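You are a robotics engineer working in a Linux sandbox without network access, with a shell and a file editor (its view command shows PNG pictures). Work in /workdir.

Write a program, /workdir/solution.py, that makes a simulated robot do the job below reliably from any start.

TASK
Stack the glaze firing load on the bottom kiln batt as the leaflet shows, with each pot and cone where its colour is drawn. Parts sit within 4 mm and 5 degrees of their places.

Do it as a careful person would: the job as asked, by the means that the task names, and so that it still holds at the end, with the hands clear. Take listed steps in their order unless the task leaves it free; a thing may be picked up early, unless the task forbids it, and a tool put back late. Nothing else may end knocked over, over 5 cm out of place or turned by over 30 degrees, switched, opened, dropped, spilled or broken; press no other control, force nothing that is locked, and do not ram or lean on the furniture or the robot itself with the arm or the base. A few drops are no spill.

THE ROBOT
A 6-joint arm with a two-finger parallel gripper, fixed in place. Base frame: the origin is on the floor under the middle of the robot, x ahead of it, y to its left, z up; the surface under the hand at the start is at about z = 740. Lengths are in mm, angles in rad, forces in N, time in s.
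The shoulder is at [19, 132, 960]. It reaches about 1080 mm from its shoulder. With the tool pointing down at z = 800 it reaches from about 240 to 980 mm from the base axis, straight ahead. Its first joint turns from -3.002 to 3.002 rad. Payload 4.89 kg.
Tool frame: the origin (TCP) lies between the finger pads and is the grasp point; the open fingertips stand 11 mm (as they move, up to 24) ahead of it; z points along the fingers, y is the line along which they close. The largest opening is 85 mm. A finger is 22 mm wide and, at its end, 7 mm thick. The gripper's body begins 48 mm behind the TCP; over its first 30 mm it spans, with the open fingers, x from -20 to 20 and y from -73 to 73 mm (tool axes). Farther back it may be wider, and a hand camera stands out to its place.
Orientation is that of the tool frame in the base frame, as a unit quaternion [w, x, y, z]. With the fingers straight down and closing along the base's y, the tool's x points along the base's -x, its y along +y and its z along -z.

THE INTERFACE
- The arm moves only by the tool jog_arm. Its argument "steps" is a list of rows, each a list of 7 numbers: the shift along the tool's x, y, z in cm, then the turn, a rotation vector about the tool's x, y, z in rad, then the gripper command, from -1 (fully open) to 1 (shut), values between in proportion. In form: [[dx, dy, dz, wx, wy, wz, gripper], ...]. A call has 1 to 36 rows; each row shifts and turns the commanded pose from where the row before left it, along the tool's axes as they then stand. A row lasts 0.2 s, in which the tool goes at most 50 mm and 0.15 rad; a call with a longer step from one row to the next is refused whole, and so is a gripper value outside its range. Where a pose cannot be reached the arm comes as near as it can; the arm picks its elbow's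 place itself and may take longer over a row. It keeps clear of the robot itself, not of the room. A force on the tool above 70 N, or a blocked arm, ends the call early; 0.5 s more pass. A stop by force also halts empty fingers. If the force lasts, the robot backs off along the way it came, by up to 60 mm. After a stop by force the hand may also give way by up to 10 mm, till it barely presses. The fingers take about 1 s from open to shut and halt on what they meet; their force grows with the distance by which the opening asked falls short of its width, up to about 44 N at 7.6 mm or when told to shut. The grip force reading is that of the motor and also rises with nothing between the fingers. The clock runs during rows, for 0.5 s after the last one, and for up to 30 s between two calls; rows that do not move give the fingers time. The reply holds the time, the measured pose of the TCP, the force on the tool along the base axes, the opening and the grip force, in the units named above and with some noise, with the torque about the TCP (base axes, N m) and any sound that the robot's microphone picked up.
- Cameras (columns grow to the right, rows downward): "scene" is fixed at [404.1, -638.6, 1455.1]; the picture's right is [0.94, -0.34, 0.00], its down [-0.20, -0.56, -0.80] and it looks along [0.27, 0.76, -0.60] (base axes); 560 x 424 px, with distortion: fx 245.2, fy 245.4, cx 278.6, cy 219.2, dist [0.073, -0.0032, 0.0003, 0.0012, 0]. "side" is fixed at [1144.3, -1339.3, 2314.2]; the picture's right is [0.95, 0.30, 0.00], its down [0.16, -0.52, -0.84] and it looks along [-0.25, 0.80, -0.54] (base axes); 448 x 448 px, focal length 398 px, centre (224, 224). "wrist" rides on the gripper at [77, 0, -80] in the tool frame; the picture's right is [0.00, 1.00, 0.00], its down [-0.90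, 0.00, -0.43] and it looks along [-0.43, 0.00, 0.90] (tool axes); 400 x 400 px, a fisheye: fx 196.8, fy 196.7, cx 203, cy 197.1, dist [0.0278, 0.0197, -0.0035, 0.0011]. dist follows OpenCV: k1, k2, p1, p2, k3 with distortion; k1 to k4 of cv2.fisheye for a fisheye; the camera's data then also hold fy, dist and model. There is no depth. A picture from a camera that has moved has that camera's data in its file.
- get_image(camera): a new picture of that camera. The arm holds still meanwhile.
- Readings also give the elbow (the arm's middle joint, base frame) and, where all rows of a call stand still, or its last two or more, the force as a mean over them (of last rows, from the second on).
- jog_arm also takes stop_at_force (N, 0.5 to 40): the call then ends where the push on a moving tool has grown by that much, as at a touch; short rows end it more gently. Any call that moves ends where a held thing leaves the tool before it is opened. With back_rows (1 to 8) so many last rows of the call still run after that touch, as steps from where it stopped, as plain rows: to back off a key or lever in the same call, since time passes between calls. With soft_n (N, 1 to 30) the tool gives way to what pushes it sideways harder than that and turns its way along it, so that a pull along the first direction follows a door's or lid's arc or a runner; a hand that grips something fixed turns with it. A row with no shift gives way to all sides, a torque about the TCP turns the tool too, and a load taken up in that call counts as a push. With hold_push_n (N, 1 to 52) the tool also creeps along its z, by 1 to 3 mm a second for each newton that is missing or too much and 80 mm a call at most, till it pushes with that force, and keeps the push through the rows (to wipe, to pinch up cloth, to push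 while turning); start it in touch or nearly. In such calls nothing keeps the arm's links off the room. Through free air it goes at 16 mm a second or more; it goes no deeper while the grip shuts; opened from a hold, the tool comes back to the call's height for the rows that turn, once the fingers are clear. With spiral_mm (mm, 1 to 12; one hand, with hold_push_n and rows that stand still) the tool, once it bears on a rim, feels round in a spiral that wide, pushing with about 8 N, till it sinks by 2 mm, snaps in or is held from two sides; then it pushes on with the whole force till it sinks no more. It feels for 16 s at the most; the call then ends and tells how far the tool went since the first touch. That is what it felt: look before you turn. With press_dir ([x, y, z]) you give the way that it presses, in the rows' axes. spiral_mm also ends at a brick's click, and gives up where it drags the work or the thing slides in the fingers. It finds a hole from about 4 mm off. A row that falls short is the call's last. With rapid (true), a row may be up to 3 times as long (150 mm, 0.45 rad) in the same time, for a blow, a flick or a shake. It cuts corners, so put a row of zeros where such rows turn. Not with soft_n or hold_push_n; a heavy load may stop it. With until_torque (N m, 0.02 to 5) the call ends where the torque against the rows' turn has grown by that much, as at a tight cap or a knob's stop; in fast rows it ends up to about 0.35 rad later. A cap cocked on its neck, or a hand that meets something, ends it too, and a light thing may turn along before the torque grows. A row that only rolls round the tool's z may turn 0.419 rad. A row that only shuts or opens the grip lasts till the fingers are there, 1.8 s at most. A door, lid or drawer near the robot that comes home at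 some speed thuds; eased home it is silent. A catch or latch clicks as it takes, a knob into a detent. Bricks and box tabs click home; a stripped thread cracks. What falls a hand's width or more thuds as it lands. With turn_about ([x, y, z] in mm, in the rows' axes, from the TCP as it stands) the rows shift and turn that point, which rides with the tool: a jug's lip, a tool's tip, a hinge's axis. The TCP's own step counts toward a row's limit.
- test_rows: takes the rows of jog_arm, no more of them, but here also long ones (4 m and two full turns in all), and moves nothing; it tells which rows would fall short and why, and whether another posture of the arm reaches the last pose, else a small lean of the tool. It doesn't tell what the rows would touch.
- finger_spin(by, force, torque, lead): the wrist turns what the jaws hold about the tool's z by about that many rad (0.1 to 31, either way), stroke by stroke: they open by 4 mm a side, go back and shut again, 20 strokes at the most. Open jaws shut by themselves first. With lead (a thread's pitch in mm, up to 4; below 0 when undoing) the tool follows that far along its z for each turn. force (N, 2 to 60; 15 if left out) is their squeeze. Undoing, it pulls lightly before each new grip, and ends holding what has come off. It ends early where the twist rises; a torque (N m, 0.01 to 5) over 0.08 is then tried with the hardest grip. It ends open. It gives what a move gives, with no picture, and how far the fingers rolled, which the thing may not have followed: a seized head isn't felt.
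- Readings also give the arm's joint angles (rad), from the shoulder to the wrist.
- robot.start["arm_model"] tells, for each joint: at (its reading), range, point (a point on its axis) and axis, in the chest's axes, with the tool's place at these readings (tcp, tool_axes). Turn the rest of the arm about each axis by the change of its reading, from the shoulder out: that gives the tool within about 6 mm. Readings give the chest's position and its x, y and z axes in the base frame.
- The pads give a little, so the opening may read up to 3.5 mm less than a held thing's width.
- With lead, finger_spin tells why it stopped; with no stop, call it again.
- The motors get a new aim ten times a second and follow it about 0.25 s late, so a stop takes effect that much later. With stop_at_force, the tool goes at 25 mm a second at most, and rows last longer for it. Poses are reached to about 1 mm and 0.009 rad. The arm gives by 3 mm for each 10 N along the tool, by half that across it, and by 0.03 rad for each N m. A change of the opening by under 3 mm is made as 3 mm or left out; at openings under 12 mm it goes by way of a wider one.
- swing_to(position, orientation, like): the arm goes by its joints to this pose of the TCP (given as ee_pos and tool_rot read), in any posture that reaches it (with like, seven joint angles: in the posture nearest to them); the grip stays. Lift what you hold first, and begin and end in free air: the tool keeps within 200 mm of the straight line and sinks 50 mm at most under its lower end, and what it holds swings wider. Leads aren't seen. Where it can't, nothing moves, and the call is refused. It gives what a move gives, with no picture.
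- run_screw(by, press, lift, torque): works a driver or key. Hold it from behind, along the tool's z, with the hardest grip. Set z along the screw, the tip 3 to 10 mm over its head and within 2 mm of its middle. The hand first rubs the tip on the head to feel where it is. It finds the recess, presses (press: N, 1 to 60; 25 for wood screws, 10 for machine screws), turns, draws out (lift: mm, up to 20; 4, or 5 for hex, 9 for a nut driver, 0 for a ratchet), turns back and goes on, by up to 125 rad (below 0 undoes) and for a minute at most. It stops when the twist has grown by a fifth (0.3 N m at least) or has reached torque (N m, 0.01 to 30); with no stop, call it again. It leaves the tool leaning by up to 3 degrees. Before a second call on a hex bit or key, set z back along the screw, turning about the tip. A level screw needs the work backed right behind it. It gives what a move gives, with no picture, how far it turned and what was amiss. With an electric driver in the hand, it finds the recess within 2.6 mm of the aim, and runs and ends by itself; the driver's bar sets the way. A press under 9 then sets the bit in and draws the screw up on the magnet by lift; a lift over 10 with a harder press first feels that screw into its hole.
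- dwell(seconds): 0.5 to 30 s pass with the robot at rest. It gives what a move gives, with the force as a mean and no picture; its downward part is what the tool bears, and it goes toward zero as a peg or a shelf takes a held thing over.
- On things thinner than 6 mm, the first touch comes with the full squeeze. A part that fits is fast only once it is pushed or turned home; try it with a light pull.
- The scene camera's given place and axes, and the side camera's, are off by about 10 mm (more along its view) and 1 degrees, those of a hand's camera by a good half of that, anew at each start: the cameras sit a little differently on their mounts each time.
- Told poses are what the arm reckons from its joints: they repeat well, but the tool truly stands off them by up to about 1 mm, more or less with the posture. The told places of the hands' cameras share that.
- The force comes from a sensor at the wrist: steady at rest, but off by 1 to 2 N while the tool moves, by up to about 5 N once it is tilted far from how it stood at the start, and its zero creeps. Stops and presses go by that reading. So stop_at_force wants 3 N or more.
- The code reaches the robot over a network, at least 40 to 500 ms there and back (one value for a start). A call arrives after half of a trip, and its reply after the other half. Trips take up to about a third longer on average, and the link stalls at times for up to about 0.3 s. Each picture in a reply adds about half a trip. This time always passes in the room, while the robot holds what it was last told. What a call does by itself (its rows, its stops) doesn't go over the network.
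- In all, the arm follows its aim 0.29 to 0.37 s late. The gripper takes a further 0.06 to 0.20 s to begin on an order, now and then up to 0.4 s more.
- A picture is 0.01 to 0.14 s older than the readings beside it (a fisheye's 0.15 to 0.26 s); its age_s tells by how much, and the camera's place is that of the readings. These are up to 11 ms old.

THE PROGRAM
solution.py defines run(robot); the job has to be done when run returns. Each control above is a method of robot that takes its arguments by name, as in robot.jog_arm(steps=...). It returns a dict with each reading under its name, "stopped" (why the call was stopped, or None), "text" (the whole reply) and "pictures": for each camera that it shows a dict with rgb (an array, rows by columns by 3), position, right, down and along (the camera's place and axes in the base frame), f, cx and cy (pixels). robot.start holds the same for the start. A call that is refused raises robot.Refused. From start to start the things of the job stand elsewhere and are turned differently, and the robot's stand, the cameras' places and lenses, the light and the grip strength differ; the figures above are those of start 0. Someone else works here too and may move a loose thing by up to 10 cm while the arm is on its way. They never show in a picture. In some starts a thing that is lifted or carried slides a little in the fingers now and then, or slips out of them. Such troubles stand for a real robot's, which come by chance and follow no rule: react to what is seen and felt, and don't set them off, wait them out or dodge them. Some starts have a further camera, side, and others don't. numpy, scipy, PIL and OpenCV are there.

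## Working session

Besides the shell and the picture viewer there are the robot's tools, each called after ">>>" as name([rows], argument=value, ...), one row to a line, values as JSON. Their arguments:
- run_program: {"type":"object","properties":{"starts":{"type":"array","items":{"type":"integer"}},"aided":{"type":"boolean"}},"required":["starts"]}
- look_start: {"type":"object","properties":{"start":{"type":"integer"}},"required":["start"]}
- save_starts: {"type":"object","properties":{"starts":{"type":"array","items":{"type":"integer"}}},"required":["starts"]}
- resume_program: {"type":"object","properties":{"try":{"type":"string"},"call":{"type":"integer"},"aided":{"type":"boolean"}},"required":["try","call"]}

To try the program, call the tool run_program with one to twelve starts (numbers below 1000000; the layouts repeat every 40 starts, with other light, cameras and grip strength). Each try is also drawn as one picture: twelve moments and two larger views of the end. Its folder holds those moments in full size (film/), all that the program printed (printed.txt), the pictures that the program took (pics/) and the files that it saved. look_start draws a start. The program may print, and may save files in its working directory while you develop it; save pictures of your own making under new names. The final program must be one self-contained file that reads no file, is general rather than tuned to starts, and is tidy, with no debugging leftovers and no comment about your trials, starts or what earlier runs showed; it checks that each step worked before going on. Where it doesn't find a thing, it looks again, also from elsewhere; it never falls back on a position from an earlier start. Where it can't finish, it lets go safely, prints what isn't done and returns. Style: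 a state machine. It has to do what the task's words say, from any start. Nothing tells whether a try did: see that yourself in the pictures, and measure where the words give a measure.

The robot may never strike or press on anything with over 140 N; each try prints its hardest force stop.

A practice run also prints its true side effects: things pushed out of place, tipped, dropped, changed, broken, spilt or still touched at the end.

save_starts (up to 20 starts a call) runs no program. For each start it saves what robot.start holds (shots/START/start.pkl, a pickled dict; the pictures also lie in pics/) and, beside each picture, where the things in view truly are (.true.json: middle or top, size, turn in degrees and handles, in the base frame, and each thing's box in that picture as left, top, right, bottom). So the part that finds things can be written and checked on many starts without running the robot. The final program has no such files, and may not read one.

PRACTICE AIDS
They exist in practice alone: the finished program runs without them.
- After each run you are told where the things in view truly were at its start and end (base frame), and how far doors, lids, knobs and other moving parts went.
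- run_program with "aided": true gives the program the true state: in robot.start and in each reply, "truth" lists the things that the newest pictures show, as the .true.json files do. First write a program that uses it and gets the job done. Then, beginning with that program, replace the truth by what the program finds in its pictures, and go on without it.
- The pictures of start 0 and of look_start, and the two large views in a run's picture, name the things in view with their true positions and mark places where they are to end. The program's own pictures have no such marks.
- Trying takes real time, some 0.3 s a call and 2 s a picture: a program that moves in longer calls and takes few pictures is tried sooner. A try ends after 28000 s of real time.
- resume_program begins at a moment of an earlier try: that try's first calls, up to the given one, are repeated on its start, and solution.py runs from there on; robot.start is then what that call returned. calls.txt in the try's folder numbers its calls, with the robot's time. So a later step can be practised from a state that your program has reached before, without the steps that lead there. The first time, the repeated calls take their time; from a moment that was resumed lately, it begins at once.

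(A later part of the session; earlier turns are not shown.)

View /workdir/v/chk3037.png

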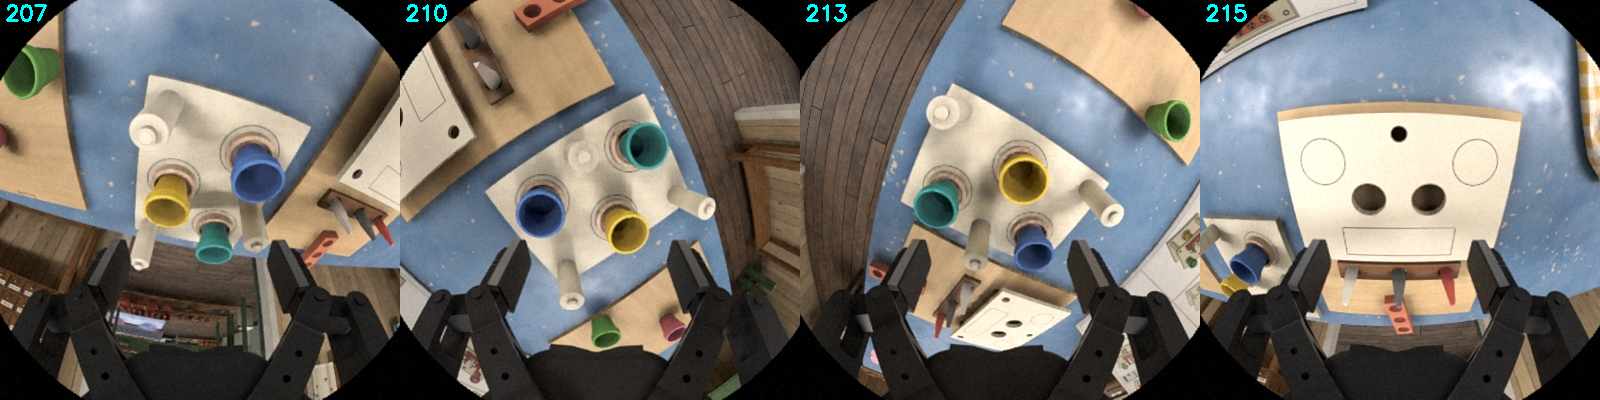

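View /workdir/v/chk3016.png

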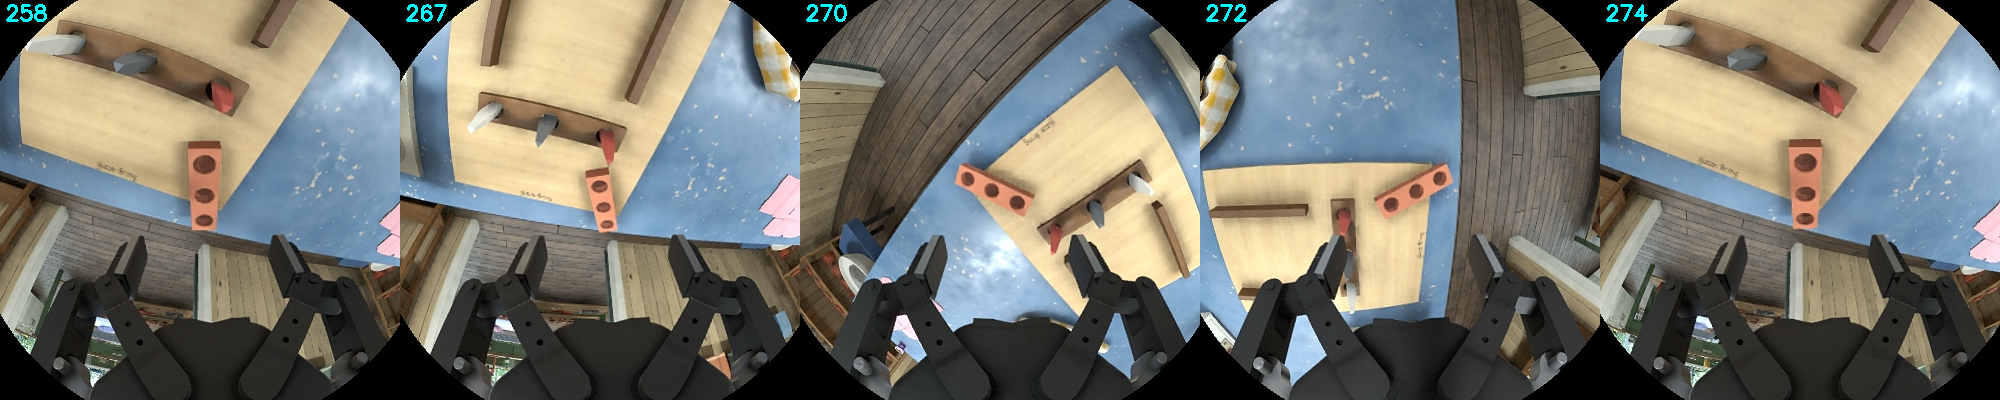

